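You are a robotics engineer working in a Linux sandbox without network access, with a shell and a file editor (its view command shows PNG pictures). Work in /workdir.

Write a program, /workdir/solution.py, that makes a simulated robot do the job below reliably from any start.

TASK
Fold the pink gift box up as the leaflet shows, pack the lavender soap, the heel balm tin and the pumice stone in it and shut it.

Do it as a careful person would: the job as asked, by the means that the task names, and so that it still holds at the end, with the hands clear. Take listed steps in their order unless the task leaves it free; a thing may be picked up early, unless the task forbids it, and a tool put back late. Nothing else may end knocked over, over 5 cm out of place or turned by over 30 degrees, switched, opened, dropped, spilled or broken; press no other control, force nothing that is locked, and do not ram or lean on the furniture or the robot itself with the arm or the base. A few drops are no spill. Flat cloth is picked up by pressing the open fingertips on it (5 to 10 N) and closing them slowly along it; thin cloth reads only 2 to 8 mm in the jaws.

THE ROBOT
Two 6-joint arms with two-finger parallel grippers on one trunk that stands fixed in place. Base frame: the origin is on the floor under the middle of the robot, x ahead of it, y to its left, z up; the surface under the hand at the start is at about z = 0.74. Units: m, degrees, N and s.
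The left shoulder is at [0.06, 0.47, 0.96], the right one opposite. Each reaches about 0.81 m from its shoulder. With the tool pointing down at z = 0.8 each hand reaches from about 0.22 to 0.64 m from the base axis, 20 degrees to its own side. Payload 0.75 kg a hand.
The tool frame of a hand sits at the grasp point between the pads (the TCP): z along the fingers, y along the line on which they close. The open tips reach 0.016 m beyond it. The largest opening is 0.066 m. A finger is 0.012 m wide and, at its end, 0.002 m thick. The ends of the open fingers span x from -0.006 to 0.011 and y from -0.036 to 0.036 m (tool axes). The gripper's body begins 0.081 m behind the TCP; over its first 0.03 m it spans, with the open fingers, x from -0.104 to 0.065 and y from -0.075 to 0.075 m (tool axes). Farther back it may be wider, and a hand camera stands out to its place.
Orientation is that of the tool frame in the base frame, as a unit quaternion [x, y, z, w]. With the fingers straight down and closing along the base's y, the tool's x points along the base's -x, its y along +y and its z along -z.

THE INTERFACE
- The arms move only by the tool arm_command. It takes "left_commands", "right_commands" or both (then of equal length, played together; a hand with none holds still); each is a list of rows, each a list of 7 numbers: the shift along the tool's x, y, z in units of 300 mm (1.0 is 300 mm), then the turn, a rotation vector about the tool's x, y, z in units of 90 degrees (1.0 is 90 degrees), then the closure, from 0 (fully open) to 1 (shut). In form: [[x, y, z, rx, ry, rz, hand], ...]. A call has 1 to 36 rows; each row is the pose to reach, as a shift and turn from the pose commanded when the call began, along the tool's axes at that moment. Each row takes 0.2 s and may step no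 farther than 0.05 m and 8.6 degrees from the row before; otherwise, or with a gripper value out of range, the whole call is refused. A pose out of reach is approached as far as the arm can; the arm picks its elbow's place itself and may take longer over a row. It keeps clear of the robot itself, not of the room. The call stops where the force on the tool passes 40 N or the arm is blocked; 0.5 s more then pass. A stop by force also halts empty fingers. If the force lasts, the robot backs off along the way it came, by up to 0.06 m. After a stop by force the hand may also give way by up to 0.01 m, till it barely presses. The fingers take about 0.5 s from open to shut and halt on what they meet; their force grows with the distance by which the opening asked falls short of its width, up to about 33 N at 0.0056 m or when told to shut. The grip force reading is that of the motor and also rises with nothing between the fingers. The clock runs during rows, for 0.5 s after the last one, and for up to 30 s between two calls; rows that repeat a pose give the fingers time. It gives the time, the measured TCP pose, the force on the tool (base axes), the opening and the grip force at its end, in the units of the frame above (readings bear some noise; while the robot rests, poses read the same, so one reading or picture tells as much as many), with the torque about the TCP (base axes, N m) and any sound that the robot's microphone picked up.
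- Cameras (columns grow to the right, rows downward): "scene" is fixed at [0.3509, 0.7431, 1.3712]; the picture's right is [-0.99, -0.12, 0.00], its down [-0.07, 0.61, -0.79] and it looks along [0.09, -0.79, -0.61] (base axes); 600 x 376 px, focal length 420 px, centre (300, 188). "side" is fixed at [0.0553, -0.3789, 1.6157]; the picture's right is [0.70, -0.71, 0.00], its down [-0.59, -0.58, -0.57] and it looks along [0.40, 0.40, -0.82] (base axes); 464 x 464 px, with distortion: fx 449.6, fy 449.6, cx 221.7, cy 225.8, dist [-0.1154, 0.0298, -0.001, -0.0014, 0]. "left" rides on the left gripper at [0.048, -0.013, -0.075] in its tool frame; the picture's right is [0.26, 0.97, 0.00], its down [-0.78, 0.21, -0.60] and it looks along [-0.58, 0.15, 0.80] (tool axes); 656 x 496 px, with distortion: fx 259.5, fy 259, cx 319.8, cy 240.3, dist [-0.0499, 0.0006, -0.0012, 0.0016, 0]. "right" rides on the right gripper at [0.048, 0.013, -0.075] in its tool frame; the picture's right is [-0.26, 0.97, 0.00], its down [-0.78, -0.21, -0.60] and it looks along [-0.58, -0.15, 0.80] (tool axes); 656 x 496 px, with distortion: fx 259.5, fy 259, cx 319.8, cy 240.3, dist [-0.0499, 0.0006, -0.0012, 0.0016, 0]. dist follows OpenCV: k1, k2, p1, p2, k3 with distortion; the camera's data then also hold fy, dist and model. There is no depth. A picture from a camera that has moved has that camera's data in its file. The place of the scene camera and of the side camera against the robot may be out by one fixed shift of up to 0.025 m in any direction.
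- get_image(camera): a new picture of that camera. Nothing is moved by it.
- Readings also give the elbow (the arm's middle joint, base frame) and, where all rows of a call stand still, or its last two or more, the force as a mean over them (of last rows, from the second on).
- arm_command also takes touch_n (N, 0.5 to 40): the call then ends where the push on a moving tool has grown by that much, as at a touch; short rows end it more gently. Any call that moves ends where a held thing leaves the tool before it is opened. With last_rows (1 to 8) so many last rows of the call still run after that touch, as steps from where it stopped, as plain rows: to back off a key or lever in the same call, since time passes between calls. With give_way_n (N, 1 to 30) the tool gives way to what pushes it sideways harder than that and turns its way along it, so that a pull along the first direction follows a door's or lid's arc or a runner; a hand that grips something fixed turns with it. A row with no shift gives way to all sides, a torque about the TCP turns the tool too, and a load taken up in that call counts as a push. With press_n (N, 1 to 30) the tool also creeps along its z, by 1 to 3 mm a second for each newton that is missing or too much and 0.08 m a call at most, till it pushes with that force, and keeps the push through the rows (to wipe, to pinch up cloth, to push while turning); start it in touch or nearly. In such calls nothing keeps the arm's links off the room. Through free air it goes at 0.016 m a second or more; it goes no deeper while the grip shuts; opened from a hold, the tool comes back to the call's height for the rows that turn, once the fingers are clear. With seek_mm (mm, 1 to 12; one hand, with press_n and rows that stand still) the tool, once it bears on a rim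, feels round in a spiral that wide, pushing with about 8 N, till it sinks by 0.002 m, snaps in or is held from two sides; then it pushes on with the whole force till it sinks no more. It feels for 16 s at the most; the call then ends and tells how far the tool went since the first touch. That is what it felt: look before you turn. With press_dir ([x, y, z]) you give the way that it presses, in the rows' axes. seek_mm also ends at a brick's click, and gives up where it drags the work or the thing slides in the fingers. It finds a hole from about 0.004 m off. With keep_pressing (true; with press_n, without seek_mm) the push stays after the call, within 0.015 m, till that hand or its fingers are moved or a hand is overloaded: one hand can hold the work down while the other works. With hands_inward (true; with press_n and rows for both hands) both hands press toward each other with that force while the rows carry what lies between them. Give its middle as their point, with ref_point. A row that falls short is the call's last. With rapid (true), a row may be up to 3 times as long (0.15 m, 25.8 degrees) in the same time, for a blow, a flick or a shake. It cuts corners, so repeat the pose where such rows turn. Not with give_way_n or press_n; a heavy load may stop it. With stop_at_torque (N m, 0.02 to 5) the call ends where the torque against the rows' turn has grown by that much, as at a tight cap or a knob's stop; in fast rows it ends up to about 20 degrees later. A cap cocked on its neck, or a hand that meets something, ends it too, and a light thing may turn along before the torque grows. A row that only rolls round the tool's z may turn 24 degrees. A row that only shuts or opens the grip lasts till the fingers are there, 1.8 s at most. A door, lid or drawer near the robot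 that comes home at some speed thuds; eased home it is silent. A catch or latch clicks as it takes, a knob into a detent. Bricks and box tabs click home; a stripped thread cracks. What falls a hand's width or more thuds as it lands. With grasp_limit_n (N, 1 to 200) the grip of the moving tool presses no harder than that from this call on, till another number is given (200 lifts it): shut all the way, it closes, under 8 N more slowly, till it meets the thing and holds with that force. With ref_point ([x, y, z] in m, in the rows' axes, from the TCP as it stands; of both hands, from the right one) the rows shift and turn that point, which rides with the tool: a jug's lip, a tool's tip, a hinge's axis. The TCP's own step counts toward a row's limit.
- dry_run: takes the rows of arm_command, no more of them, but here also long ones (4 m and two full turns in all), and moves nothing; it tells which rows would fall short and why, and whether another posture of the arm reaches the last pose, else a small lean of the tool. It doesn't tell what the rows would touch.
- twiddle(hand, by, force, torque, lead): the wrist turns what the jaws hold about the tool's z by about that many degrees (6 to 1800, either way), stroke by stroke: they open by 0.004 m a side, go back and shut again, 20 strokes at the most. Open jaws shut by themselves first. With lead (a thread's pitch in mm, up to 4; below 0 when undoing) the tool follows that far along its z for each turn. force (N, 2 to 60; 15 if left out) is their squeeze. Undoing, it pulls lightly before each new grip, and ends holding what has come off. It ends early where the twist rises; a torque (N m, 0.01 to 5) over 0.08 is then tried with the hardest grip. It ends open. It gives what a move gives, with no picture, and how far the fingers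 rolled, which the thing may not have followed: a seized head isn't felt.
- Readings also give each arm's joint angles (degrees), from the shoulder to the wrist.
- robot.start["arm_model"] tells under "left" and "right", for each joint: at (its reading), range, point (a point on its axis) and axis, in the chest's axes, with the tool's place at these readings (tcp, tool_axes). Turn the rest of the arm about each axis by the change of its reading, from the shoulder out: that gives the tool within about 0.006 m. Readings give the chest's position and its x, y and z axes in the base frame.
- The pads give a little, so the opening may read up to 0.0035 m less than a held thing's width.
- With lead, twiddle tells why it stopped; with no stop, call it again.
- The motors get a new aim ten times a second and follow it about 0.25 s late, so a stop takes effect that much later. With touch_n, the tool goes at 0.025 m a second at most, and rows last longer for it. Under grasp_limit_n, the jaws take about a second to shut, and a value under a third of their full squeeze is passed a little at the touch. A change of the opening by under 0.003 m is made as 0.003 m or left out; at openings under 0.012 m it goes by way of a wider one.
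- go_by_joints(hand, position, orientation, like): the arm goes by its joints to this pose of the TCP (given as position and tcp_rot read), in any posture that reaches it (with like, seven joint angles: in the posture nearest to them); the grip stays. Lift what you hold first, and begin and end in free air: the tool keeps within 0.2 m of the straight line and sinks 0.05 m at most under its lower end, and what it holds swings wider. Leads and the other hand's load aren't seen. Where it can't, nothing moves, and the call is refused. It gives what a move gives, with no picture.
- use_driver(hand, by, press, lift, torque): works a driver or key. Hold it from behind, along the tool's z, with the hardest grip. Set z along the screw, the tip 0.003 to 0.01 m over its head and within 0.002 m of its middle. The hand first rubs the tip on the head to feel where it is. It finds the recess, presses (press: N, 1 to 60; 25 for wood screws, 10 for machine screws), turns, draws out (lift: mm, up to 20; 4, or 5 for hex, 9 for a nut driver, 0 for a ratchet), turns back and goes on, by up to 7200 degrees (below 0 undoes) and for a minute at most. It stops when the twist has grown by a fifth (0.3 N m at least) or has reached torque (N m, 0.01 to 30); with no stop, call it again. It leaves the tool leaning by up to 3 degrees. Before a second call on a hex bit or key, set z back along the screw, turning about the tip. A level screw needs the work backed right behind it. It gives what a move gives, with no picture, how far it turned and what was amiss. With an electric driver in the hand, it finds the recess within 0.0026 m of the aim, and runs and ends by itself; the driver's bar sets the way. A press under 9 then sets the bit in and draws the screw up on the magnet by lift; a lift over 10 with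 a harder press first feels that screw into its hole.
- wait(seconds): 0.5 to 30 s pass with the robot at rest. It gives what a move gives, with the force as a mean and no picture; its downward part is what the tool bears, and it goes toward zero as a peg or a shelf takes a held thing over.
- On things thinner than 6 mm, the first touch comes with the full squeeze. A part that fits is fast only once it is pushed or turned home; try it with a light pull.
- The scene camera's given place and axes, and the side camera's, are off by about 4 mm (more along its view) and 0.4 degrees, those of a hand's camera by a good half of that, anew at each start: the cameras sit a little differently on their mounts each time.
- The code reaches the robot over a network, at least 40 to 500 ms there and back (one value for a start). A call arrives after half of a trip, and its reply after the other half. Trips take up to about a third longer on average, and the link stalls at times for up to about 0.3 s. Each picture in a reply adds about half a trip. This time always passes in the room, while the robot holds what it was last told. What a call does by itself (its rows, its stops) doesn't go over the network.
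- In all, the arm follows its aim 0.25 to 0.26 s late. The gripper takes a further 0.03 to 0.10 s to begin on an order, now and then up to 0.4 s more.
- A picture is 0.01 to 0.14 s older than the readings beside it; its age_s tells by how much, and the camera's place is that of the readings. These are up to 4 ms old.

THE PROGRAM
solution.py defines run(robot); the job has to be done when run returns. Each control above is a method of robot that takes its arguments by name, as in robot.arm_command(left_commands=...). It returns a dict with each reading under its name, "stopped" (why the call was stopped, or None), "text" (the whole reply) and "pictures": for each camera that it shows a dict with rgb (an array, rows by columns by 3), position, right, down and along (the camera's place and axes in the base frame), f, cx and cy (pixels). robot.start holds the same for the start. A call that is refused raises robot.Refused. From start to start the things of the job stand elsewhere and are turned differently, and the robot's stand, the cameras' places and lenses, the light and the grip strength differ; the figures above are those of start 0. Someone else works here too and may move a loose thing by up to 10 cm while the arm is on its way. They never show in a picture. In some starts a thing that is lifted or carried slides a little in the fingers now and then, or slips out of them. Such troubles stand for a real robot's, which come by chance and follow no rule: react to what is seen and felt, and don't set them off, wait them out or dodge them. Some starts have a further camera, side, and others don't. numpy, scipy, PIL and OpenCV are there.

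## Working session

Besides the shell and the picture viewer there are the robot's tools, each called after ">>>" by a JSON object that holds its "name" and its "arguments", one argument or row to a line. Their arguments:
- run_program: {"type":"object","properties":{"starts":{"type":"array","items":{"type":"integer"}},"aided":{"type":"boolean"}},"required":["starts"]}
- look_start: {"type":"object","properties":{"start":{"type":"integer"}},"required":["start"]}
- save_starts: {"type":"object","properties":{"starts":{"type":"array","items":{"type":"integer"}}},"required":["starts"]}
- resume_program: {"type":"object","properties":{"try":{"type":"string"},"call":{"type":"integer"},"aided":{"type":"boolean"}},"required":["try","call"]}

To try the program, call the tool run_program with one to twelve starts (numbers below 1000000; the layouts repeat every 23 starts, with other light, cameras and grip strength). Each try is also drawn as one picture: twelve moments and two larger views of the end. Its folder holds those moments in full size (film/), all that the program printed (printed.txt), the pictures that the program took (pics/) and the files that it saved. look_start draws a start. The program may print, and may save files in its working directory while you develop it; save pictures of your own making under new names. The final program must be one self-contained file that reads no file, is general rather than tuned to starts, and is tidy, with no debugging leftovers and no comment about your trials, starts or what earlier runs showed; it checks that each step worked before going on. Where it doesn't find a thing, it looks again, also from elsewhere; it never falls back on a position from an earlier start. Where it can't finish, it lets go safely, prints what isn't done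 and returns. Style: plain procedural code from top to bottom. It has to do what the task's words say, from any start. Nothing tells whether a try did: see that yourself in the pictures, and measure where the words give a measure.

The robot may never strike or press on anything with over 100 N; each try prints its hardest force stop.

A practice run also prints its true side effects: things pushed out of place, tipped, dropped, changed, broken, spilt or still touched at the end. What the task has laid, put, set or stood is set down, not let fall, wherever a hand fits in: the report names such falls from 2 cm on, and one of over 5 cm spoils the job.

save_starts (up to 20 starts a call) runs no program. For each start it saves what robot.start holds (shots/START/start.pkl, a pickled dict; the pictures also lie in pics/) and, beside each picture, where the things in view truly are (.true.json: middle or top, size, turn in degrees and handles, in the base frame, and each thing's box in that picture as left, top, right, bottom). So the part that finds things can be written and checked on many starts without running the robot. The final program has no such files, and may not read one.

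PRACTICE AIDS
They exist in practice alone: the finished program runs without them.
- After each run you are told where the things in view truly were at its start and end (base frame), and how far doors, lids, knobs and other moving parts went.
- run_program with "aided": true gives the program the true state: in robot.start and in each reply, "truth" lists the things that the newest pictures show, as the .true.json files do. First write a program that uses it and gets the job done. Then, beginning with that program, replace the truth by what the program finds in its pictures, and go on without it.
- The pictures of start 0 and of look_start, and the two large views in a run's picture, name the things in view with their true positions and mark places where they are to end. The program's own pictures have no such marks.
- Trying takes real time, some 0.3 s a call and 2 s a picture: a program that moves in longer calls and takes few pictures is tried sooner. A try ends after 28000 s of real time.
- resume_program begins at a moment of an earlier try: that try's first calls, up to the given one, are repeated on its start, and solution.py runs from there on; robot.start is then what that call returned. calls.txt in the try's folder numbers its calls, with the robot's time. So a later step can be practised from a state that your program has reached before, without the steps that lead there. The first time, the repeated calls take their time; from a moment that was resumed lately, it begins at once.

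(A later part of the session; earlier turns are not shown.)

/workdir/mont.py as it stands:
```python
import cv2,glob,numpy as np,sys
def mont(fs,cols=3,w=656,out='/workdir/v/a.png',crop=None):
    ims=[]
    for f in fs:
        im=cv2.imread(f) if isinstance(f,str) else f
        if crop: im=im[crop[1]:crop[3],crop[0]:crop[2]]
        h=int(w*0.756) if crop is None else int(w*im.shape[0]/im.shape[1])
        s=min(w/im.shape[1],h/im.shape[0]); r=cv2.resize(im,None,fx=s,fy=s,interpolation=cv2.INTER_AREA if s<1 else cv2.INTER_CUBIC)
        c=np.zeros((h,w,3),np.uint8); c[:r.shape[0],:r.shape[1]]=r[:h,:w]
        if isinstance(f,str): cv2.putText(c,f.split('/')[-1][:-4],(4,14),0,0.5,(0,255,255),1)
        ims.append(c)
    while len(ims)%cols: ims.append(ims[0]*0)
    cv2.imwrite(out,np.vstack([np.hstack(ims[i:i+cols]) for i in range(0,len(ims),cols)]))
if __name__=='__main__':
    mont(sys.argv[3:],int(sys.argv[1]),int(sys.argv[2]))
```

```bash
cd /workdir && for r in 021 022 025 026 027 028 029 030 031 032 033 034 035 036 037; do echo "=== $r"; cat runs/${r}_start6/solution.py; done
```

```text
=== 021
import sys; sys.path.insert(0,'/workdir')
from ops import *
def run(robot):
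    if fake(): startup(robot); S['ang']={}
    else: restore(robot,'/workdir/runs/016_start6/cal.pkl')
    hold({'left':(0,30,lean(17,110,110))},F=6); drag(['left'],np.array([0.394,0.046,0])); unhold('left'); relook()
    if fake(): setbox(0.402,0.04,0)
    hold({'left':(120,40,lean(17,90,90))},F=12); relook(); save('A')
    tilt('right','left','right side',(-1,0,0),(91.5,0),231,-30,8,18,1); relook(); park('left')
    hold({'right':(-120,-40,lean(12,-90,-90))},F=12); relook(); save('B')
    tilt('left','right','left side',(1,0,0),(-91.5,0),231,30,8,25,-1,raised=1,top=52); relook()
    hold({'right':(-35,-15,lean(22,-113,99))},F=10); relook(); save('C')
    overfold('left','right side',22,48,152,8,28,-1); relook(); park('left'); unhold('right'); park('right')
    hold({'left':(40,14,lean(22,85,-130))},F=10); relook(); save('D')
    overfold('right','left side',-20,48,152,8,24,1); relook(); park('right'); save('E')
if __name__=='__main__':
    import off; off.offline(run,int(sys.argv[1]))
=== 022
import sys; sys.path.insert(0,'/workdir')
from ops import *
def trial(h,u,hinge,L,along,al,be,s,N,top,rows,push=4,touch=True):
    u=np.array(u,float); O=np.array([*hinge,1.5])+along*np.abs(np.cross(UP,u)); R=liftR(u,al,be,s); pt=low(R,33*s)
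    def tip(): d=tipB(h,pt)-O; return np.array([d@u-L,d@np.cross(UP,u),d[2]+1.5])
    def st(): b=S['T']['pink gift box']; return f"t{b['tilt']} r{ang('right side'):.0f} l{ang('left side'):.0f}"
    go(h,W(O+(L+4)*u+30*UP,R,pt,g=66,F=Z3),W(O+(L+4)*u+6*UP,R,pt,v=10)); settle(h)
    go(h,W(O+(L+4)*u-2*UP,R,pt,v=3,F=(0,0,-1))); m=f'al{al} N{N} rows{rows} {tip()}'
    relax(h,0.5); go(h,stay(h),stay(h,F=tangent(h,-u)*push,n=3)); S['aim'][h]=qread(h)+S['off'][h]; m+=f' {tip()}'
    P=tipB(h,pt); L1=(P-O)@u
    def arc(th,N):
        e,n=axes(u,th); return W(P+L1*(e-u),R,pt,F=-N*e+n*min(1,th/10),v=30)
    go(h,stay(h,F=-N*u,n=2),*[arc(t,N) for t in top*np.linspace(0,1,rows+1)[1:]**1.3]); m+=f' | {tip()} {force(h)} {st()}'
    call('wait',seconds=2); m+=f' | {st()}'
    go(h,*[arc(t,N*t/top) for t in np.linspace(top,0.5,6)],W(O+(L+12)*u+3*UP,R,pt,F=Z3,v=6)); log(m,angles()); relook()
def run(robot):
    restore(robot,'/workdir/runs/021_start6/A.pkl')
    R=liftR(np.array([-1.,0,0]),8,18,1); swing('right',W((-144,-30,100),R,low(R,33),g=66))
    for al,N,rows in ((8,5,6),(8,8,6),(8,11,6),(8,5,14),(8,8,14),(14,5,6),(14,8,6),(0,8,6),(8,3,6),(8,8,3)):
        trial('right',(-1,0,0),(91.5,0),231,-30,al,18,1,N,9,rows)
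=== 025
import sys; sys.path.insert(0,'/workdir')
from ops import *
def run(robot):
    if fake(): startup(robot); S['ang']={'left side':90,'right side':90,'left back ear':90,'right back ear':90}; setbox(0.403,0.008,1); hold({'left':(0,150,lean(22,100,-100))},F=8)
    else: restore(robot,'/workdir/runs/024_start6/E.pkl')
    drag(['left'],np.array([0.375,-0.01,1]))
    for sx in (1,-1): ear('right',sx,-1); relook()
    park('right'); unhold('left'); hold({'left':(0,25,lean(32,95,-95))},F=12); relook(); save('F')
    front1('right',be=6,s=-1); relook(); pic('right'); save('G')
    unhold('left'); hold({'left':(0,58,lean(36,95,-95))},F=12); relook(); save('G'); front2('right',be=6,s=-1); park('right'); pic('scene'); pic('right'); save('H')
if __name__=='__main__':
    import off; off.offline(run,int(sys.argv[1]))
=== 026
import sys; sys.path.insert(0,'/workdir')
from ops import *
def run(robot):
    restore(robot,'/workdir/runs/025_start6/G.pkl'); h='right'; s=-1
    R=liftR(FRONT,30,6,s); go(h,W((0,-175,130),R,g=0),W((0,-175,65),R))
    R=liftR(FRONT,5,6,s); p,R1=W((0,-60,30),R)[:2]; p0,R0=S['cmd'][h]
    rows=[list(map(float,[*(R0.T@(p-p0)/0.3*k),*(Rot.from_matrix(R0.T@R1).as_rotvec()/(np.pi/2)*k),1])) for k in np.linspace(0,1,11)[1:]]
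    rep=robot.dry_run(right_commands=rows); log({k:v for k,v in rep.items() if k not in('truth','pictures')})
    rep=robot.arm_command(right_commands=rows); log(rep['text'])
=== 027
import sys; sys.path.insert(0,'/workdir')
from ops import *
def run(robot):
    restore(robot,'/workdir/runs/025_start6/F.pkl')
    front1('right',be=6,s=-1); relook(); pic('right')
    unhold('left'); hold({'left':(0,58,lean(36,95,-95))},F=12); relook(); save('G'); front2('right',be=6,s=-1); park('right'); pic('scene'); pic('right'); save('H')
=== 028
import sys; sys.path.insert(0,'/workdir')
from ops import *
def run(robot):
    restore(robot,'/workdir/runs/027_start6/G.pkl')
    front2('right',be=6,s=-1); park('right'); pic('scene'); pic('right'); save('H')
=== 029
import sys; sys.path.insert(0,'/workdir')
from ops import *
def run(robot):
    restore(robot,'/workdir/runs/027_start6/G.pkl')
    front2('right',be=6,s=-1); park('right'); pic('scene'); pic('right'); save('H')
=== 030
import sys; sys.path.insert(0,'/workdir')
from ops import *
def run(robot):
    restore(robot,'/workdir/runs/027_start6/G.pkl')
    front2('right',be=6,s=-1); park('right'); pic('scene'); pic('right'); save('H')
=== 031
import sys; sys.path.insert(0,'/workdir')
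from ops import *
def run(robot):
    if fake(): startup(robot); S['ang']={n:90 for n in PANELS if 'side' in n or 'ear' in n or n in('front wall','wall top','inner wall')}; setbox(0.388,-0.007,3); hold({'left':(0,58,lean(36,95,-95))},F=12)
    else: restore(robot,'/workdir/runs/030_start6/H.pkl')
    relook(); unhold('left'); park('left')
    D=frame([0,0,-1],[0,1,0]); reset('right',[0.35,-0.25,0.95],D)
    hold({'right':(0,-72,lean(5,-90,-170))},F=14,z=52); log(fr()); unhold('right'); log(fr())
    carry(np.array([0.408,-0.06,0])); save('I')
    hold({'right':(18,152,lean(33,-118,180))},F=14); relook()
    pry2('left','right','left lid wing',32,40,12,-2,-1,N=13,Fn=6); relook(); over2('left','left lid wing',32,40,160,12,-2,-1); relook(); park('left'); save('J')
    pry2('left','right','right lid wing',32,40,12,22,-1,N=13,Fn=6); relook(); over2('left','right lid wing',32,40,160,12,22,-1); relook(); park('left'); save('K')
    unhold('right'); hold({'right':(-3,187,lean(35,-119,198))},F=16); relook()
    pry2('left','right','lid flap',35,40.3,28,-3,1); relook(); over2('left','lid flap',35,40.3,170,28,-3,1); relook(); park('left'); save('L')
    pic('scene')
if __name__=='__main__':
    import off; off.offline(run,int(sys.argv[1]))
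=== 032
import sys; sys.path.insert(0,'/workdir')
from ops import *
def run(robot):
    if fake(): startup(robot); S['ang']={n:90 for n in PANELS if 'side' in n or 'ear' in n or n in('front wall','wall top','inner wall')}; setbox(0.388,-0.007,3); hold({'left':(0,58,lean(36,95,-95))},F=12)
    else: restore(robot,'/workdir/runs/030_start6/H.pkl')
    relook(); unhold('left'); park('left')
    if not fake(): reset('left',*aim('left'))
    D=frame([0,0,-1],[0,1,0]); reset('right',[0.35,-0.25,0.95],D)
    hold({'right':(0,-72,lean(5,-90,-170))},F=14,z=52); log(fr()); unhold('right'); log(fr())
    carry(np.array([0.408,-0.06,0])); save('I')
    hold({'right':(18,152,lean(33,-118,180))},F=14); relook()
    pry2('left','right','left lid wing',32,40,12,-2,-1,N=13,Fn=6); relook(); over2('left','left lid wing',32,40,160,12,-2,-1); relook(); park('left'); save('J')
    pry2('left','right','right lid wing',32,40,12,22,-1,N=13,Fn=6); relook(); over2('left','right lid wing',32,40,160,12,22,-1); relook(); park('left'); save('K')
    unhold('right'); hold({'right':(-3,187,lean(35,-119,198))},F=16); relook()
    pry2('left','right','lid flap',35,40.3,28,-3,1); relook(); over2('left','lid flap',35,40.3,170,28,-3,1); relook(); park('left'); save('L')
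    unhold('right'); pic('scene')
if __name__=='__main__':
    import off; off.offline(run,int(sys.argv[1]))
=== 033
import sys; sys.path.insert(0,'/workdir')
from ops import *
X=np.array([1.,0,0]); Y=np.array([0,1.,0])
def run(robot):
    if fake():
        startup(robot); S['ang']={n:90 for n in PANELS if 'side' in n or 'ear' in n or n in('front wall','wall top','inner wall')}; setbox(0.407,-0.058,0)
    else: restore(robot,'/workdir/runs/032_start6/I.pkl')
    relook()
    rock('right','left','right lid wing',(98,200,lean(15,90,-90)),(-91.5,40,28),wallR(X,30,-Y,-1),top=42,flex={'lid':3,'back wall':1}); relook()
    rock('right','left','left lid wing',(-98,200,lean(15,110,-90)),(91.5,20,28),wallR(X,22,-Y,-1),top=42,flex={'lid':3,'back wall':1}); relook()
    rock('right','left','lid flap',(0,278,lean(15,90,-90)),(-91.5,-10,30),wallR(X,48,-Y,-1),top=36,flex={'lid':6,'back wall':3}); relook(); save('J')
    park('left'); hold({'right':(18,152,lean(33,-118,180))},F=12); relook()
    over2('left','left lid wing',35,40,158,12,-6,-1); relook(); park('left')
    over2('left','right lid wing',32,40,160,10,22,-1); relook(); park('left')
    unhold('right'); hold({'right':(-3,187,lean(35,-119,198))},F=12); relook()
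    over2('left','lid flap',35,40.3,172,24,-3,1); relook(); park('left'); unhold('right'); park('right'); save('K')
    rock('right','left','back wall',(0,90,lean(20,90,-90)),(-91.5,-30,30),wallR(X,45,-Y,-1),top=40); relook(); park('left'); park('right'); save('L'); pic('scene')
if __name__=='__main__':
    import off; off.offline(run,int(sys.argv[1]))
=== 034
import sys; sys.path.insert(0,'/workdir')
from ops import *
X=np.array([1.,0,0]); Y=np.array([0,1.,0])
def run(robot):
    if fake():
        startup(robot); S['ang']={n:90 for n in PANELS if 'side' in n or 'ear' in n or 'wing' in n or n in('front wall','wall top','inner wall')}; setbox(0.419,-0.047,-1)
    else: restore(robot,'/workdir/runs/033_start6/K.pkl')
    relook(); carry(np.array([0.39,-0.07,0]))
    rock('right','left','lid flap',(0,278,lean(15,90,-90)),(-91.5,-25,30),wallR(X,50,-Y,-1),top=36,flex={'lid':6,'back wall':3},goal=(0.39,-0.065,0)); relook(); park('left')
    hold({'right':(-3,187,lean(35,-119,198))},F=14); relook()
    over2('left','lid flap',35,40.3,172,24,-3,1); relook(); park('left'); unhold('right'); park('right'); save('K')
    rock('right','left','back wall',(0,90,lean(22,90,-90)),(-91.5,-30,30),wallR(X,50,-Y,-1),top=55,goal=(0.39,-0.01,0)); relook(); park('left'); park('right'); save('L')
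    close(); pic('scene'); save('M')
if __name__=='__main__':
    import off; off.offline(run,int(sys.argv[1]))
=== 035
import sys; sys.path.insert(0,'/workdir')
from ops import *
X=np.array([1.,0,0]); Y=np.array([0,1.,0])
def run(robot):
    if fake():
        startup(robot); S['ang']={n:90 for n in PANELS if 'side' in n or 'ear' in n or n in('front wall','wall top','inner wall')}; setbox(0.407,-0.058,0)
    else: restore(robot,'/workdir/runs/032_start6/I.pkl')
    relook()
    rock('right','left','right lid wing',(98,200,lean(15,90,-90)),(-91.5,40,28),wallR(X,30,-Y,-1),top=42,flex={'lid':3,'back wall':1}); relook()
    rock('right','left','left lid wing',(-98,200,lean(15,110,-90)),(91.5,20,28),wallR(X,22,-Y,-1),top=42,flex={'lid':3,'back wall':1},goal=(0.39,-0.07,0)); relook()
    rock('right','left','lid flap',(0,278,lean(15,90,-90)),(-91.5,-25,30),wallR(X,50,-Y,-1),top=36,flex={'lid':8,'back wall':5},goal=(0.405,-0.07,0)); relook(); save('J')
    park('left'); hold({'right':(18,152,lean(33,-118,180))},F=12); relook()
    over2('left','left lid wing',35,40,158,12,-6,-1); relook(); park('left')
    over2('left','right lid wing',32,40,158,10,22,-1); relook(); park('left')
    unhold('right'); hold({'right':(-3,187,lean(35,-119,198))},F=14); relook()
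    over2('left','lid flap',35,40.3,172,24,-3,1); relook(); park('left'); unhold('right'); park('right'); save('K')
    rock('right','left','back wall',(0,90,lean(22,90,-90)),(-91.5,-30,30),wallR(X,50,-Y,-1),top=55,goal=(0.39,-0.01,0)); relook(); park('left'); park('right'); save('L')
    close(); pic('scene'); save('M')
if __name__=='__main__':
    import off; off.offline(run,int(sys.argv[1]))
=== 036
import sys; sys.path.insert(0,'/workdir')
from ops import *
def run(robot):
    if fake():
        startup(robot); S['ang']={n:90 for n in PANELS if 'side' in n or 'ear' in n or 'wing' in n or n in('front wall','wall top','inner wall','lid flap')}; S['ang']['back wall']=20; setbox(0.389,-0.012,2)
    else: restore(robot,'/workdir/runs/035_start6/L.pkl')
    relook(); slide(np.array([0.38,-0.04,0]))
    for n in SPOTS: pack(n); relook()
    park('right'); save('M')
    close(); pic('scene'); save('N')
if __name__=='__main__':
    import off; off.offline(run,int(sys.argv[1]))
=== 037
import sys; sys.path.insert(0,'/workdir')
from ops import *
def run(robot):
    if fake():
        startup(robot); S['ang']={n:90 for n in PANELS if 'side' in n or 'ear' in n or n in('front wall','wall top','inner wall')}; setbox(0.402,-0.07,1)
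    else: restore(robot,'/workdir/runs/035_start6/J.pkl')
    relook()
    park('left'); hold({'right':(18,152,lean(33,-118,180))},F=12); relook()
    over2('left','left lid wing',35,40,160,12,-6,-1); relook(); park('left')
    over2('left','right lid wing',32,40,152,10,22,-1); relook(); park('left')
    unhold('right'); hold({'right':(-3,187,lean(35,-119,198))},F=14); relook()
    over2('left','lid flap',35,40.3,135,24,-3,1); relook(); park('left'); unhold('right'); park('right'); save('K')
    rock('right','left','back wall',(0,90,lean(22,90,-90)),(-91.5,-30,30),wallR(X,50,-Y,-1),top=55,goal=(0.38,-0.04,0)); relook(); park('left'); save('L')
    for n in SPOTS: pack(n); relook()
    park('right'); save('M')
    close(); pic('scene'); save('O')
if __name__=='__main__':
    import off; off.offline(run,int(sys.argv[1]))
```

View /workdir/start0/pics/000_scene.png

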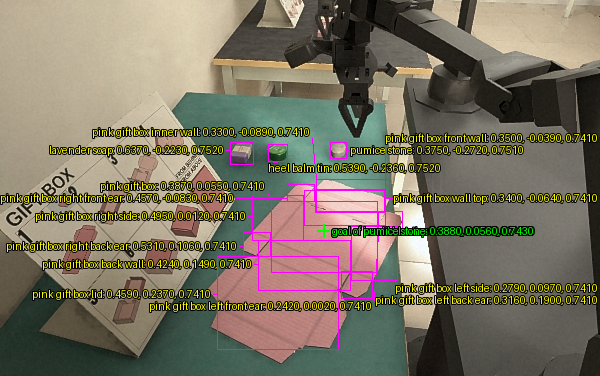

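```bash
cd /workdir && for r in 023 024; do echo "=== $r"; cat runs/${r}_start6/solution.py; done; for r in 021 022 023 024 025 027 030 037; do echo "== $r"; grep -v calib runs/${r}_start6/log.txt | sed 's/  */ /g; s/\[ /[/g; s/ \]/]/g; s/array//g' | cut -c1-230; done
```

```text
=== 023
import sys; sys.path.insert(0,'/workdir')
from ops import *
def run(robot):
    if fake(): startup(robot); S['ang']={'left side':90,'right side':90}; setbox(0.408,0.041,1); hold({'left':(40,14,lean(22,85,-130))},F=10)
    else: restore(robot,'/workdir/runs/021_start6/E.pkl')
    unhold('left'); park('left'); hold({'right':(0,-50,lean(22,-100,99))},F=8); relook()
    for sx in (1,-1): ear('left',sx,1,lean(15,90,90)); relook(); pic('left')
    park('left'); unhold('right'); park('right'); hold({'left':(0,55,lean(28,100,-100))},F=10); relook(); save('E')
    for sx in (1,-1): ear('right',sx,-1,lean(20,-90,-90)); relook(); pic('right')
    park('right'); pic('scene'); pic('right'); save('F'); log(angles(*[n for n in PANELS if 'ear' in n or 'side' in n]))
if __name__=='__main__':
    import off; off.offline(run,int(sys.argv[1]))
=== 024
import sys; sys.path.insert(0,'/workdir')
from ops import *
def run(robot):
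    if fake(): startup(robot); S['ang']={'left side':90,'right side':90}; setbox(0.408,0.041,1); hold({'left':(40,14,lean(22,85,-130))},F=10)
    else: restore(robot,'/workdir/runs/021_start6/E.pkl')
    go('left',stay('left',F=(0,0,-6),n=3)); drag(['left'],np.array([0.394,-0.003,1])); unhold('left'); park('left'); relook(); hold({'right':(0,-150,lean(22,-100,99))},F=8); relook()
    for sx in (1,-1): ear('left',sx,1); relook(); pic('left')
    park('left'); unhold('right'); park('right'); hold({'left':(0,150,lean(22,100,-100))},F=8); relook(); save('E')
    for sx in (1,-1): ear('right',sx,-1); relook(); pic('right')
    park('right'); pic('scene'); pic('right'); save('F'); log(angles(*[n for n in PANELS if 'ear' in n or 'side' in n]))
if __name__=='__main__':
    import off; off.offline(run,int(sys.argv[1]))
== 021
hold left [-2.7 31.7 2.1] [-5.7 7.2 17.9] box=[0.462, -0.008, 0.741],1.0,t0
dragged [0.4 0. 0.] box=[0.407, 0.038, 0.741],-1.0,t0 [(([-0., 30., 3.]), ([1.7, 31.7, 2.7]))]
hold left [120.6 40. 2.1] [2.9 -2. 19.8] box=[0.408, 0.038, 0.742],-1.0,t0
saved A at call 26
right side touch [5.3 1.5 1.] push [-0. 4.1 1.] box=[0.408, 0.038, 0.742],-1.0,t0 | [210.9 54.4] [-6.6 -8.5 -2.4] [3. -3.4 20.] right side=2 box=[0.408, 0.036, 0.744],0.0,t2
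 held [211.1 54.4] right side=2 box=[0.408, 0.036, 0.744],0.0,t2 back [229. 12.] right side=2 box=[0.408, 0.036, 0.744],0.0,t2 set right side=4 box=[0.408, 0.037, 0.742],0.0,t0
hold right [-121.5 -39.6 3.2] [1.4 2.2 23.1] box=[0.408, 0.037, 0.742],0.0,t0
saved B at call 44
left side near [-1.4 2. 3.5] push [-1.4 1.9 3.4] box=[0.408, 0.037, 0.742],0.0,t0 | [228.8 51.2] [12. -7.2 -0.7] [0.9 0. 25.4] left side=47 box=[0.376, 0.037, 0.812],-1.0,t48
 held [228.5 51.4] left side=48 box=[0.376, 0.037, 0.812],-1.0,t48 back [228.9 12.2] left side=1 box=[0.408, 0.038, 0.743],0.0,t1 set left side=9 box=[0.406, 0.036, 0.742],1.0,t0
hold right [-34.4 -14.8 4.8] [-1.8 -1.9 21.1] box=[0.406, 0.037, 0.741],1.0,t0
saved C at call 62
right side over [34.4 138.8] right side=135 box=[0.404, 0.039, 0.741],3.0,t0 [8.2 -3.3 3.9] more [34. 139.3] 136 more [32.1 141.9] 138 more [29.2 144.9] 141 held [29.2 147.] 144 set right side=85 box=[0.404, 0.039, 0.741],3.0,t0
hold left [38.5 13.7 3.4] [-2.8 4.9 19.5] box=[0.404, 0.038, 0.741],3.0,t0
saved D at call 77
left side over [37.7 143.7] left side=138 box=[0.408, 0.04, 0.741],2.0,t0 [-9.8 -9.1 12.2] more [37.9 148.6] 143 more [38.3 151.5] 146 held [38.5 156.7] 153 set left side=90 box=[0.408, 0.041, 0.741],1.0,t0
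saved E at call 88
== 022
al8 N5 rows6 [5.3 0.4 0.9] [-1.8 3.9 1.1] | [-5.3 7.1 33.4] [-6.1 -3.3 -5.1] t8 r8 l2 | t8 r8 l2 box=[0.409, 0.037, 0.742],0.0,t0
al8 N8 rows6 [3.8 -1.4 0.6] [1.9 -0. 1.1] | [-5.8 4.5 33.8] [-8.4 -1.8 -4.1] t8 r8 l2 | t8 r8 l2 box=[0.41, 0.036, 0.742],0.0,t0
al8 N11 rows6 [4.2 0.2 0.7] [-2.2 3.4 0.8] | [-10.7 10.2 32.2] [-11.6 -2.5 -4.2] t8 r8 l1 | t8 r8 l2 box=[0.416, 0.035, 0.742],2.0,t0
al8 N5 rows14 [3.4 -0.5 1.1] [-1. 2.7 0.9] | [-5. 5.3 35.7] [-4.3 -0.6 -4.6] t8 r8 l2 | t8 r8 l2 box=[0.416, 0.035, 0.742],2.0,t0
al8 N8 rows14 [4.6 1.5 0.8] [-1.9 5.2 0.9] | [-6. 8.6 34.3] [-8.1 -1.4 -5.1] t8 r8 l2 | t8 r8 l2 box=[0.417, 0.034, 0.742],3.0,t0
al14 N5 rows6 [4.4 -0.5 1.] [-1.5 3. 1.1] | [-5.1 4.2 35.3] [-5.6 -1.9 -4.8] t8 r8 l2 | t8 r8 l2 box=[0.417, 0.034, 0.742],3.0,t0
al14 N8 rows6 [4.5 -0.8 1.] [-1. 3.7 1.] | [-5.7 6.7 32.8] [-8.2 -2.6 -5.] t8 r8 l2 | t8 r8 l2 box=[0.418, 0.033, 0.742],3.0,t0
al0 N8 rows6 [3.9 -1.7 3.3] [-1.9 1.9 2.9] | [-6.2 5.1 34.2] [-10.5 -4.5 -3.4] t7 r7 l3 | t7 r7 l3 box=[0.419, 0.034, 0.742],4.0,t0
al8 N3 rows6 [5.5 -0.5 0.8] [3.6 1.6 1.1] | [-9.7 4.2 39.7] [0.6 0.4 -4.5] t0 r-0 l1 | t0 r-0 l1 box=[0.419, 0.034, 0.741],4.0,t0
al8 N8 rows3 [2.7 -0.5 0.8] [-1.8 2.7 1.1] | [-5.6 5.5 34.8] [-9.8 -2.3 -4.] t8 r8 l2 | t8 r8 l2 box=[0.42, 0.033, 0.742],4.0,t0
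== 023
hold right [-2.8 -49.6 5.] [-1.3 -3.5 23.5] box=[0.409, 0.041, 0.741],2.0,t0
right back ear [102.7 73.6 32.9] w=14.8 12 12 right back ear=2 right side=85 box=[0.411, 0.041, 0.741],0.0,t0
STOP 102 stopped in row 23 (left hand): the force on the tool passed its limit at 41 N (the readings are from after the stop); the commanded pose is now the measured one
left back ear [-60.7 103. 31.4] w=14.8 22 22 left back ear=6 left side=99 box=[0.434, 0.018, 0.769],0.0,t14
hold left [6.1 48.2 20.9] [-0.3 1.5 24.7] box=[0.512, 0.188, 0.745],114.0,t3
saved E at call 113
== 024
dragged [0.4 -0. 1.] box=[0.405, 0.008, 0.741],0.0,t0 [(([35.4, 13.5, 3.]), ([49.1, 23.2, 3.3]))]
hold right [0. -150.6 5.] [-4.5 -5.5 21.5] box=[0.405, 0.007, 0.742],1.0,t0
right back ear -7.9 w=2.0 [95.5 110.8 27.8] | [70.5 41.6 28.5] plan [73.5 42.1 33.] w=2.0 T=-0.1 148 side 88 149 right back ear=87 right side=85 box=[0.403, 0.008, 0.742],1.0,t0
left back ear -25.1 w=2.0 [-106.5 105.4 31.9] | [-72.7 40.6 32.5] plan [-73.5 42.1 33.] w=2.0 T=0.14 150 side 89 150 left back ear=88 left side=90 box=[0.403, 0.008, 0.742],1.0,t0
hold left [0.6 149.3 3.6] [-1.9 2.5 15.8] box=[0.403, 0.008, 0.742],1.0,t0
saved E at call 118
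== 025
dragged [0.4 -0. 1.] box=[0.386, -0.006, 0.742],3.0,t0 [(([0., 150., 3.]), ([3.9, 152.8, 4.]))]
right front ear -7.9 w=2.0 [93.3 -111. 27.1] | [72.2 -44.2 29.] plan [73.5 -42.1 33.] w=2.2 T=0.43 147 side 88 147 right front ear=86 right side=86 box=[0.385, -0.006, 0.742],3.0,t0
left front ear -25.1 w=2.0 [-107.3 -106.5 30.9] | [-72.4 -40.5 32.2] plan [-73.5 -42.1 33.] w=2.0 T=-0.12 149 side 90 149 left front ear=87 left side=90 box=[0.385, -0.006, 0.742],3.0,t0
hold left [0.4 23.6 4.] [-2.4 2.9 20.9] box=[0.386, -0.007, 0.741],3.0,t0
saved F at call 139
front touch [-4.3 -181.6 2.2] [-7.5 -178.2 2.8]
 30 [-7.7 -158.7 57.1] [-0.8 -7.1 -2.6] 20 15 14 87 86 90 86 box=[0.386, -0.007, 0.741],3.0,t0
 60 [-7.7 -114.7 84.8] [-6.6 -4.8 1.] 4 5 -1 87 86 90 86 box=[0.386, -0.007, 0.741],3.0,t0
 90 [-5. -67.5 88.3] [-5.8 -6.1 0.6] 4 5 -1 87 86 90 86 box=[0.386, -0.007, 0.741],3.0,t0
 135 [-5.7 -46.1 74.7] [-6.9 -5.6 0.9] 4 5 -1 87 86 90 86 box=[0.386, -0.007, 0.741],3.0,t0
 free 4 5 -1 87 86 90 86 box=[0.386, -0.007, 0.741],3.0,t0
saved G at call 153
hold left [2.7 57.9 4.4] [-2.8 5.5 22.5] box=[0.387, -0.009, 0.741],3.0,t0
saved G at call 158
 up [-3.9 -62. 84.5] [-6. -5.6 1.3] 5 5 -1 87 86 90 86 box=[0.387, -0.009, 0.741],3.0,t0
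 roll 50 [0. -49.4 78.1] [-1.9 -66.7 80.5] 0.0 [7. 5. -2.9] 5 5 -1 87 86 90 86 box=[0.387, -0.009, 0.741],3.0,t0
 roll 75 [0. -40.9 65.] [-2.2 -60.9 81.9] 19.9 [7.4 5.9 -3.1] 5 5 -1 87 86 90 86 box=[0.387, -0.009, 0.741],3.0,t0
 roll 95 [0. -38.6 52.8] [-0.6 -52.4 87.5] 47.9 [6.7 5.3 -2.9] 5 5 -1 87 86 90 86 box=[0.387, -0.009, 0.741],3.0,t0
 roll 115 [0. -40.3 40.7] [1.5 -56.1 84.9] 45.1 [6.8 5.2 -3.1] 5 5 -1 87 86 90 86 box=[0.387, -0.009, 0.741],3.0,t0
 roll 135 [0. -45.9 30.] [2.8 -58. 87.8] 38.9 [6.5 6. -2.3] 5 5 -1 87 86 90 86 box=[0.387, -0.009, 0.741],3.0,t0
 roll 155 [0. -54.7 21.9] [2.1 -59. 90.] 26.9 [6.7 5.2 -2.9] 5 5 -1 87 86 90 86 box=[0.387, -0.009, 0.741],3.0,t0
 roll 170 [0. -62.6 18.] [2.9 -62.3 89.7] 15.1 [7.4 4.9 -3.2] 5 5 -1 87 86 90 86 box=[0.387, -0.009, 0.741],3.0,t0
 roll 180 [0. -68.3 16.7] [1.5 -67.2 85.2] 0.0 [7. 5.6 -2.] 5 5 -1 87 86 90 86 box=[0.387, -0.009, 0.741],3.0,t0
 open 5 5 -1 87 86 90 86 box=[0.387, -0.009, 0.741],3.0,t0
 free 5 5 -1 87 86 90 86 box=[0.387, -0.009, 0.741],3.0,t0
saved H at call 174
== 027
front touch [-0.6 -181.9 2.5] [-4.2 -178.5 2.8]
 33 [-4.3 -155.7 57.7] [-0.1 -6.4 -2.4] 16 23 14 87 86 90 86 box=[0.386, -0.007, 0.741],3.0,t0
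 33 [-4.5 -154.9 58.5] [0.5 -6.9 -1.2] 16 23 14 87 86 90 86 box=[0.386, -0.007, 0.741],3.0,t0
 out [1. -189. 2.6] 2 7 -1 87 86 90 86 box=[0.386, -0.007, 0.741],3.0,t0
 under [1.6 -152.8 50.4] [0.2 -4.4 -3.7] 20 21 10 87 86 90 86 box=[0.386, -0.007, 0.741],3.0,t0
 45 [1.7 -133.6 70.8] [-0.4 -4.2 -3.4] 37 21 10 87 86 90 86 box=[0.386, -0.007, 0.741],3.0,t0
 90 [0.1 -68.6 88.5] [-5.8 -6.3 1.7] 87 17 6 89 89 90 85 box=[0.386, -0.007, 0.741],3.0,t0
 135 [-1.3 -49.8 78.4] [-6.3 -7.3 5.] 91 36 12 91 92 90 85 box=[0.386, -0.007, 0.741],3.0,t0
 free 50 18 2 87 86 90 85 box=[0.386, -0.007, 0.741],3.0,t0
hold left [2.2 57.2 4.5] [-2.4 2.9 20.8] box=[0.387, -0.008, 0.741],3.0,t0
saved G at call 162
 up [-2.1 -65.6 84.4] [-5.2 -6.7 2.4] 90 22 2 90 91 90 85 box=[0.387, -0.008, 0.741],3.0,t0
 roll 50 [0. -49.4 78.1] [-2.3 -50.3 73.1] 0.0 [-7. -7.4 4.] 91 45 11 93 93 90 85 box=[0.387, -0.008, 0.741],3.0,t0
 roll 75 [0. -40.9 65.] [-2.2 -40. 62.4] 20.2 [-4.7 -4.2 4.8] 91 66 12 92 96 89 86 box=[0.387, -0.008, 0.741],3.0,t0
 roll 95 [0. -38.6 52.8] [-2.4 -35.7 60.8] 48.4 [-8.6 -8.1 19.6] 75 75 1 89 88 89 86 box=[0.387, -0.008, 0.741],3.0,t0
 roll 115 [0. -40.3 40.7] [-2.1 -34.4 57.4] 45.6 [-12.7 -8.9 25.] 78 93 0 89 93 89 88 box=[0.387, -0.008, 0.741],3.0,t0
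 roll 135 [0. -45.9 30.] [-2.4 -35.2 55.3] 38.4 [-16.2 -10.4 30.1] 85 97 -0 93 100 90 90 box=[0.387, -0.008, 0.741],3.0,t0
 roll 155 [0. -54.7 21.9] [-2.3 -41. 51.8] 27.7 [-17.7 -14.4 32.8] 91 96 -1 100 105 91 92 box=[0.387, -0.008, 0.741],3.0,t0
STOP 171 stopped in row 1 (right hand): the force on the tool passed its limit at 46 N (the readings are from after the stop); the commanded pose is now the measured one
 roll 170 [0. -62.6 18.] [-1.4 -47.7 52.6] 19.6 [0.7 0.1 4.8] 91 89 0 96 95 91 90 box=[0.387, -0.008, 0.741],3.0,t0
 roll 180 [0. -68.3 16.7] [3. -55.4 33.8] 0.0 [-3.9 -2.2 8.6] 91 99 45 92 92 91 90 box=[0.387, -0.007, 0.741],3.0,t0
 open 88 95 40 90 90 91 90 box=[0.39, -0.043, 0.742],2.0,t0
 free 52 56 22 90 86 91 90 box=[0.39, -0.047, 0.742],1.0,t0
saved H at call 178
== 030
 up [-2.1 -64.4 84.1] [-5.6 -7.1 1.4] 90.5 22.8 3.0 90.0 91.1 89.6 84.7 box=[0.387, -0.008, 0.741],3.0,t0
 astride [-2.1 -38.4 67.1] [6.4 6.6 1.4] 86.1 68.1 9.9 89.3 90.0 89.2 85.9 box=[0.387, -0.008, 0.741],3.0,t0
STOP 166 stopped in row 15 (right hand): the held thing left the tool; the commanded pose is now the measured one
 roll [-0.9 -52.9 17.1] 25.8 2.9 [-3.5 -5.6 4.8] 90.5 97.8 55.7 90.0 91.0 90.0 90.5 box=[0.387, -0.008, 0.741],3.0,t0
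 rock -5 [0.5 -55.2 17.9] 23.2 24.8 [-10.6 -11.2 7.] 90.5 95.1 62.2 90.0 90.0 90.0 89.9 box=[0.388, -0.007, 0.742],3.0,t0
 rock 2 [1.1 -63.6 19.1] 14.3 22.8 [3.2 1.1 2.] 88.9 75.5 94.6 89.6 89.5 90.0 88.9 box=[0.388, -0.007, 0.741],3.0,t0
 rock 8 [1.8 -66.5 19.8] 10.9 15.3 [4.8 4. 3.] 89.6 69.9 106.7 89.6 89.6 90.0 88.8 box=[0.388, -0.007, 0.741],3.0,t0
 rock 3 [1.4 -67.6 18.6] 9.8 23.9 [-7.4 -8.4 15.] 89.7 70.1 107.2 89.6 89.6 90.0 88.8 box=[0.388, -0.007, 0.741],3.0,t0
 rock -2 [1.2 -69.1 17.3] 8.4 24.0 [-4.9 -6.1 21.2] 90.4 73.5 106.8 89.9 89.9 90.0 88.5 box=[0.388, -0.007, 0.741],3.0,t0
 TXT 173 heard: click, click
 rock -7 [1.1 -69.1 16.3] 9.5 23.8 [-6.1 -7.2 25.5] 90.5 79.7 100.8 90.0 90.0 90.0 88.7 box=[0.388, -0.007, 0.741],3.0,t0
 rock 0 [1.6 -69. 16.2] 8.4 23.5 [6.6 7.9 23.] 90.1 79.7 100.7 89.7 89.7 90.0 88.8 box=[0.388, -0.007, 0.741],3.0,t0
 rock 5 [1.6 -68.5 16.4] 9.0 24.2 [8.8 9. 22.3] 89.6 79.9 100.5 89.6 89.6 90.0 88.8 box=[0.388, -0.007, 0.741],3.0,t0
 rock -5 [1. -69.3 14.4] 9.0 24.4 [-5.4 -7.5 31.1] 90.5 80.5 100.0 90.0 90.0 90.0 88.8 box=[0.388, -0.007, 0.741],3.0,t0
 open 89.5 80.3 98.7 89.6 89.6 90.0 88.8 box=[0.388, -0.007, 0.741],3.0,t0
 free 89.5 80.3 98.7 89.6 89.6 90.0 88.8 box=[0.388, -0.007, 0.741],3.0,t0
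saved H at call 183
== 037
hold right [16.8 153.9 3.6] [0. 1.5 19.8] box=[0.403, -0.068, 0.742],1.0,t0
left lid wing 70 [30.8 69.] 65 over [31.9 160.] 156 [-4.2 2.4 5.] held [31.8 160.5] 157 set left lid wing=93 box=[0.403, -0.068, 0.742],0.0,t0
right lid wing 70 [30.4 63.3] 67 over [29.2 143.1] 142 [4.5 -0.6 4.2] more [29. 152.3] 152 held [28.8 154.9] 155 set right lid wing=92 box=[0.404, -0.067, 0.742],0.0,t0
hold right [-4.9 189.3 3.5] [-1.5 -3.6 23.1] box=[0.404, -0.067, 0.742],0.0,t0
lid flap 70 [29.4 67.3] 66 over [28.8 134.8] 133 [-5.5 5.5 5.5] held [28.8 135.5] 134 set lid flap=79 box=[0.404, -0.067, 0.742],0.0,t0
saved K at call 284
hold left [-1.6 89.1 3.5] [-3. 2.4 24.8] box=[0.405, -0.069, 0.741],0.0,t0
back wall w=2.0 top back wall=55 back wall=55 lid=0 box=[0.404, -0.037, 0.804],0.0,t55 [-4.6 -9.9 0.2] [-2.4 1.4 25.1] [-1.9 88.6 3.4] 55 back 24 set back wall=20 back wall=20 lid=-1 box=[0.378, -0.044, 0.741],1.0,t0
saved L at call 299
heel balm tin lean 0 w=48.4 f=23.5 up w=48.4 down [-46.5 -19.6 9.2] [1. 0.2 6.9] [0.331, -0.064, 0.755] -> [-47.3 -19.2 15.] -107.0 0 box=[0.378, -0.044, 0.741],1.0,t0
pumice stone lean 0 w=39.5 f=23.3 up w=39.5 down [38.7 -22.1 10.9] [-5.6 -7.1 11.5] [0.416, -0.064, 0.754] -> [37.6 -20.7 14.] 1.0 0 box=[0.378, -0.044, 0.741],1.0,t0
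moved lavender soap
lavender soap lean 0 w=45.4 f=23.5 up w=45.4 down [-2.3 34.2 9.5] [-1.4 -2.6 7.5] [0.377, -0.009, 0.756] -> [0.6 36. 15.] 1.0 0 box=[0.378, -0.044, 0.741],1.0,t0
saved M at call 356
 lid [3.7 232.2 30.4] [-3.2 3.4 3.5] [-0.6 -1.3 10.7] 21.3 -0.8 78.8 93.2 91.9 88.7 box=[0.374, -0.044, 0.741],1.0,t0
 lid [3.1 173.7 124.6] [-0.7 1.5 -5.3] [-0.4 -0.7 11.7] 49.9 6.6 78.8 93.2 91.9 88.8 box=[0.374, -0.044, 0.741],1.0,t0
 lid [-2. 63.7 157.6] [-5. 6.4 1.] [0.4 -0.5 11.8] 90.4 8.7 78.8 93.2 91.9 88.8 box=[0.374, -0.044, 0.741],1.0,t0
 lid [0.1 20.1 144.4] [-5. 7.8 0.8] [-1.3 0.4 10.5] 90.5 31.6 78.8 93.2 91.9 88.8 box=[0.374, -0.044, 0.741],1.0,t0
 left alone 90.5 31.4 78.8 93.2 91.9 88.8 box=[0.374, -0.044, 0.741],1.0,t0
 lid [-1.4 -20. 96.5] [-5.8 8.3 2.] [0.7 0.4 -3.6] 90.5 64.1 78.8 93.2 91.9 88.8 box=[0.374, -0.045, 0.741],1.0,t0
saved N at call 372
 tuck [-1.4 -20.2 96.2] [0.8 -90.9 102.9] [-5.2 7.9 1.5] [-4.9 -3.2 2.9] 90.5 64.3 78.8 93.2 91.8 88.8 box=[0.374, -0.045, 0.741],1.0,t0
 tuck [-4.1 -30.5 100.8] [0.9 -57.7 83.9] [-5.8 8.4 2.3] [-3. -6.2 3.3] 85.8 69.5 112.7 93.2 91.8 88.8 box=[0.374, -0.046, 0.741],1.0,t0
 tuck [-3.9 -39. 82.1] [1.5 -60.8 65.5] [-5.1 7.8 4.2] [1.6 -0.5 1.5] 86.0 79.5 118.3 92.8 91.8 88.8 box=[0.374, -0.046, 0.741],1.0,t0
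 tuck [-3.8 -40.3 71.6] [0.7 -64.4 62.6] [-5. 7. 4.] [0.1 -0.2 1.] 86.6 84.4 92.8 92.7 91.7 88.8 box=[0.374, -0.041, 0.741],1.0,t0
 tuck [-4.6 -40.1 64.8] [0.6 -129.6 114.] [-3.5 4.7 3.8] [4.6 2.5 -4.2] 86.9 87.4 90.6 92.6 91.7 88.8 box=[0.374, -0.041, 0.741],1.0,t0
 tuck [-5.6 -37.1 48.5] [0. -129.9 114.4] [-4. 5.3 3.1] [4.7 1.8 -3.2] 87.5 94.5 85.2 92.6 91.7 88.8 box=[0.374, -0.041, 0.741],1.0,t0
 tuck [-4.8 -40.6 47.3] [0. -129.9 114.4] [-7.7 9.8 12.2] [3.9 1.2 -2.9] 90.5 92.1 88.2 92.6 91.6 88.8 box=[0.374, -0.042, 0.741],1.0,t0
 tuck [-4.4 -41. 47.1] [0. -129.9 114.4] [-3.3 7.8 18.6] [4.1 2.2 -3.2] 90.5 92.1 88.2 92.6 91.6 88.8 box=[0.374, -0.042, 0.741],1.0,t0
 tuck [-4.3 -41. 46.9] [0. -129.9 114.4] [-2.7 5.4 27.9] [5.2 1.2 -3.6] 90.5 92.1 88.2 92.6 91.6 88.8 box=[0.374, -0.042, 0.741],1.0,t0
 free 87.1 89.2 89.5 92.6 91.6 88.8 box=[0.374, -0.042, 0.741],1.0,t0 [0.374, -0.035, 0.794]
 free 87.1 89.2 89.5 92.6 91.6 88.8 box=[0.374, -0.042, 0.741],1.0,t0 [0.374, -0.035, 0.794]
saved O at call 393
```

```bash
cd /workdir && python3 - <<'E'
from mont import mont
mont([f'shots/{i}/pics/000_{c}.png' for i in (0,5,11) for c in ('scene','left','right')],3,500)
E
ls shots/0/pics; ls runs/037_start6/pics | head -30; ls runs/*/pics | wc -l
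```

```text
000_left.json
000_left.png
000_left.true.json
000_right.json
000_right.png
000_right.true.json
000_scene.json
000_scene.png
000_scene.true.json
000_side.json
000_side.png
000_side.true.json
369_right.json
369_right.png
385_right.json
385_right.png
403_right.json
403_right.png
410_right.json
410_right.png
435_scene.json
435_scene.png
443_right.json
443_right.png
445_right.json
445_right.png
448_right.json
448_right.png
457_scene.json
457_scene.png
459_scene.json
459_scene.png
460_scene.json
460_scene.png
493
```

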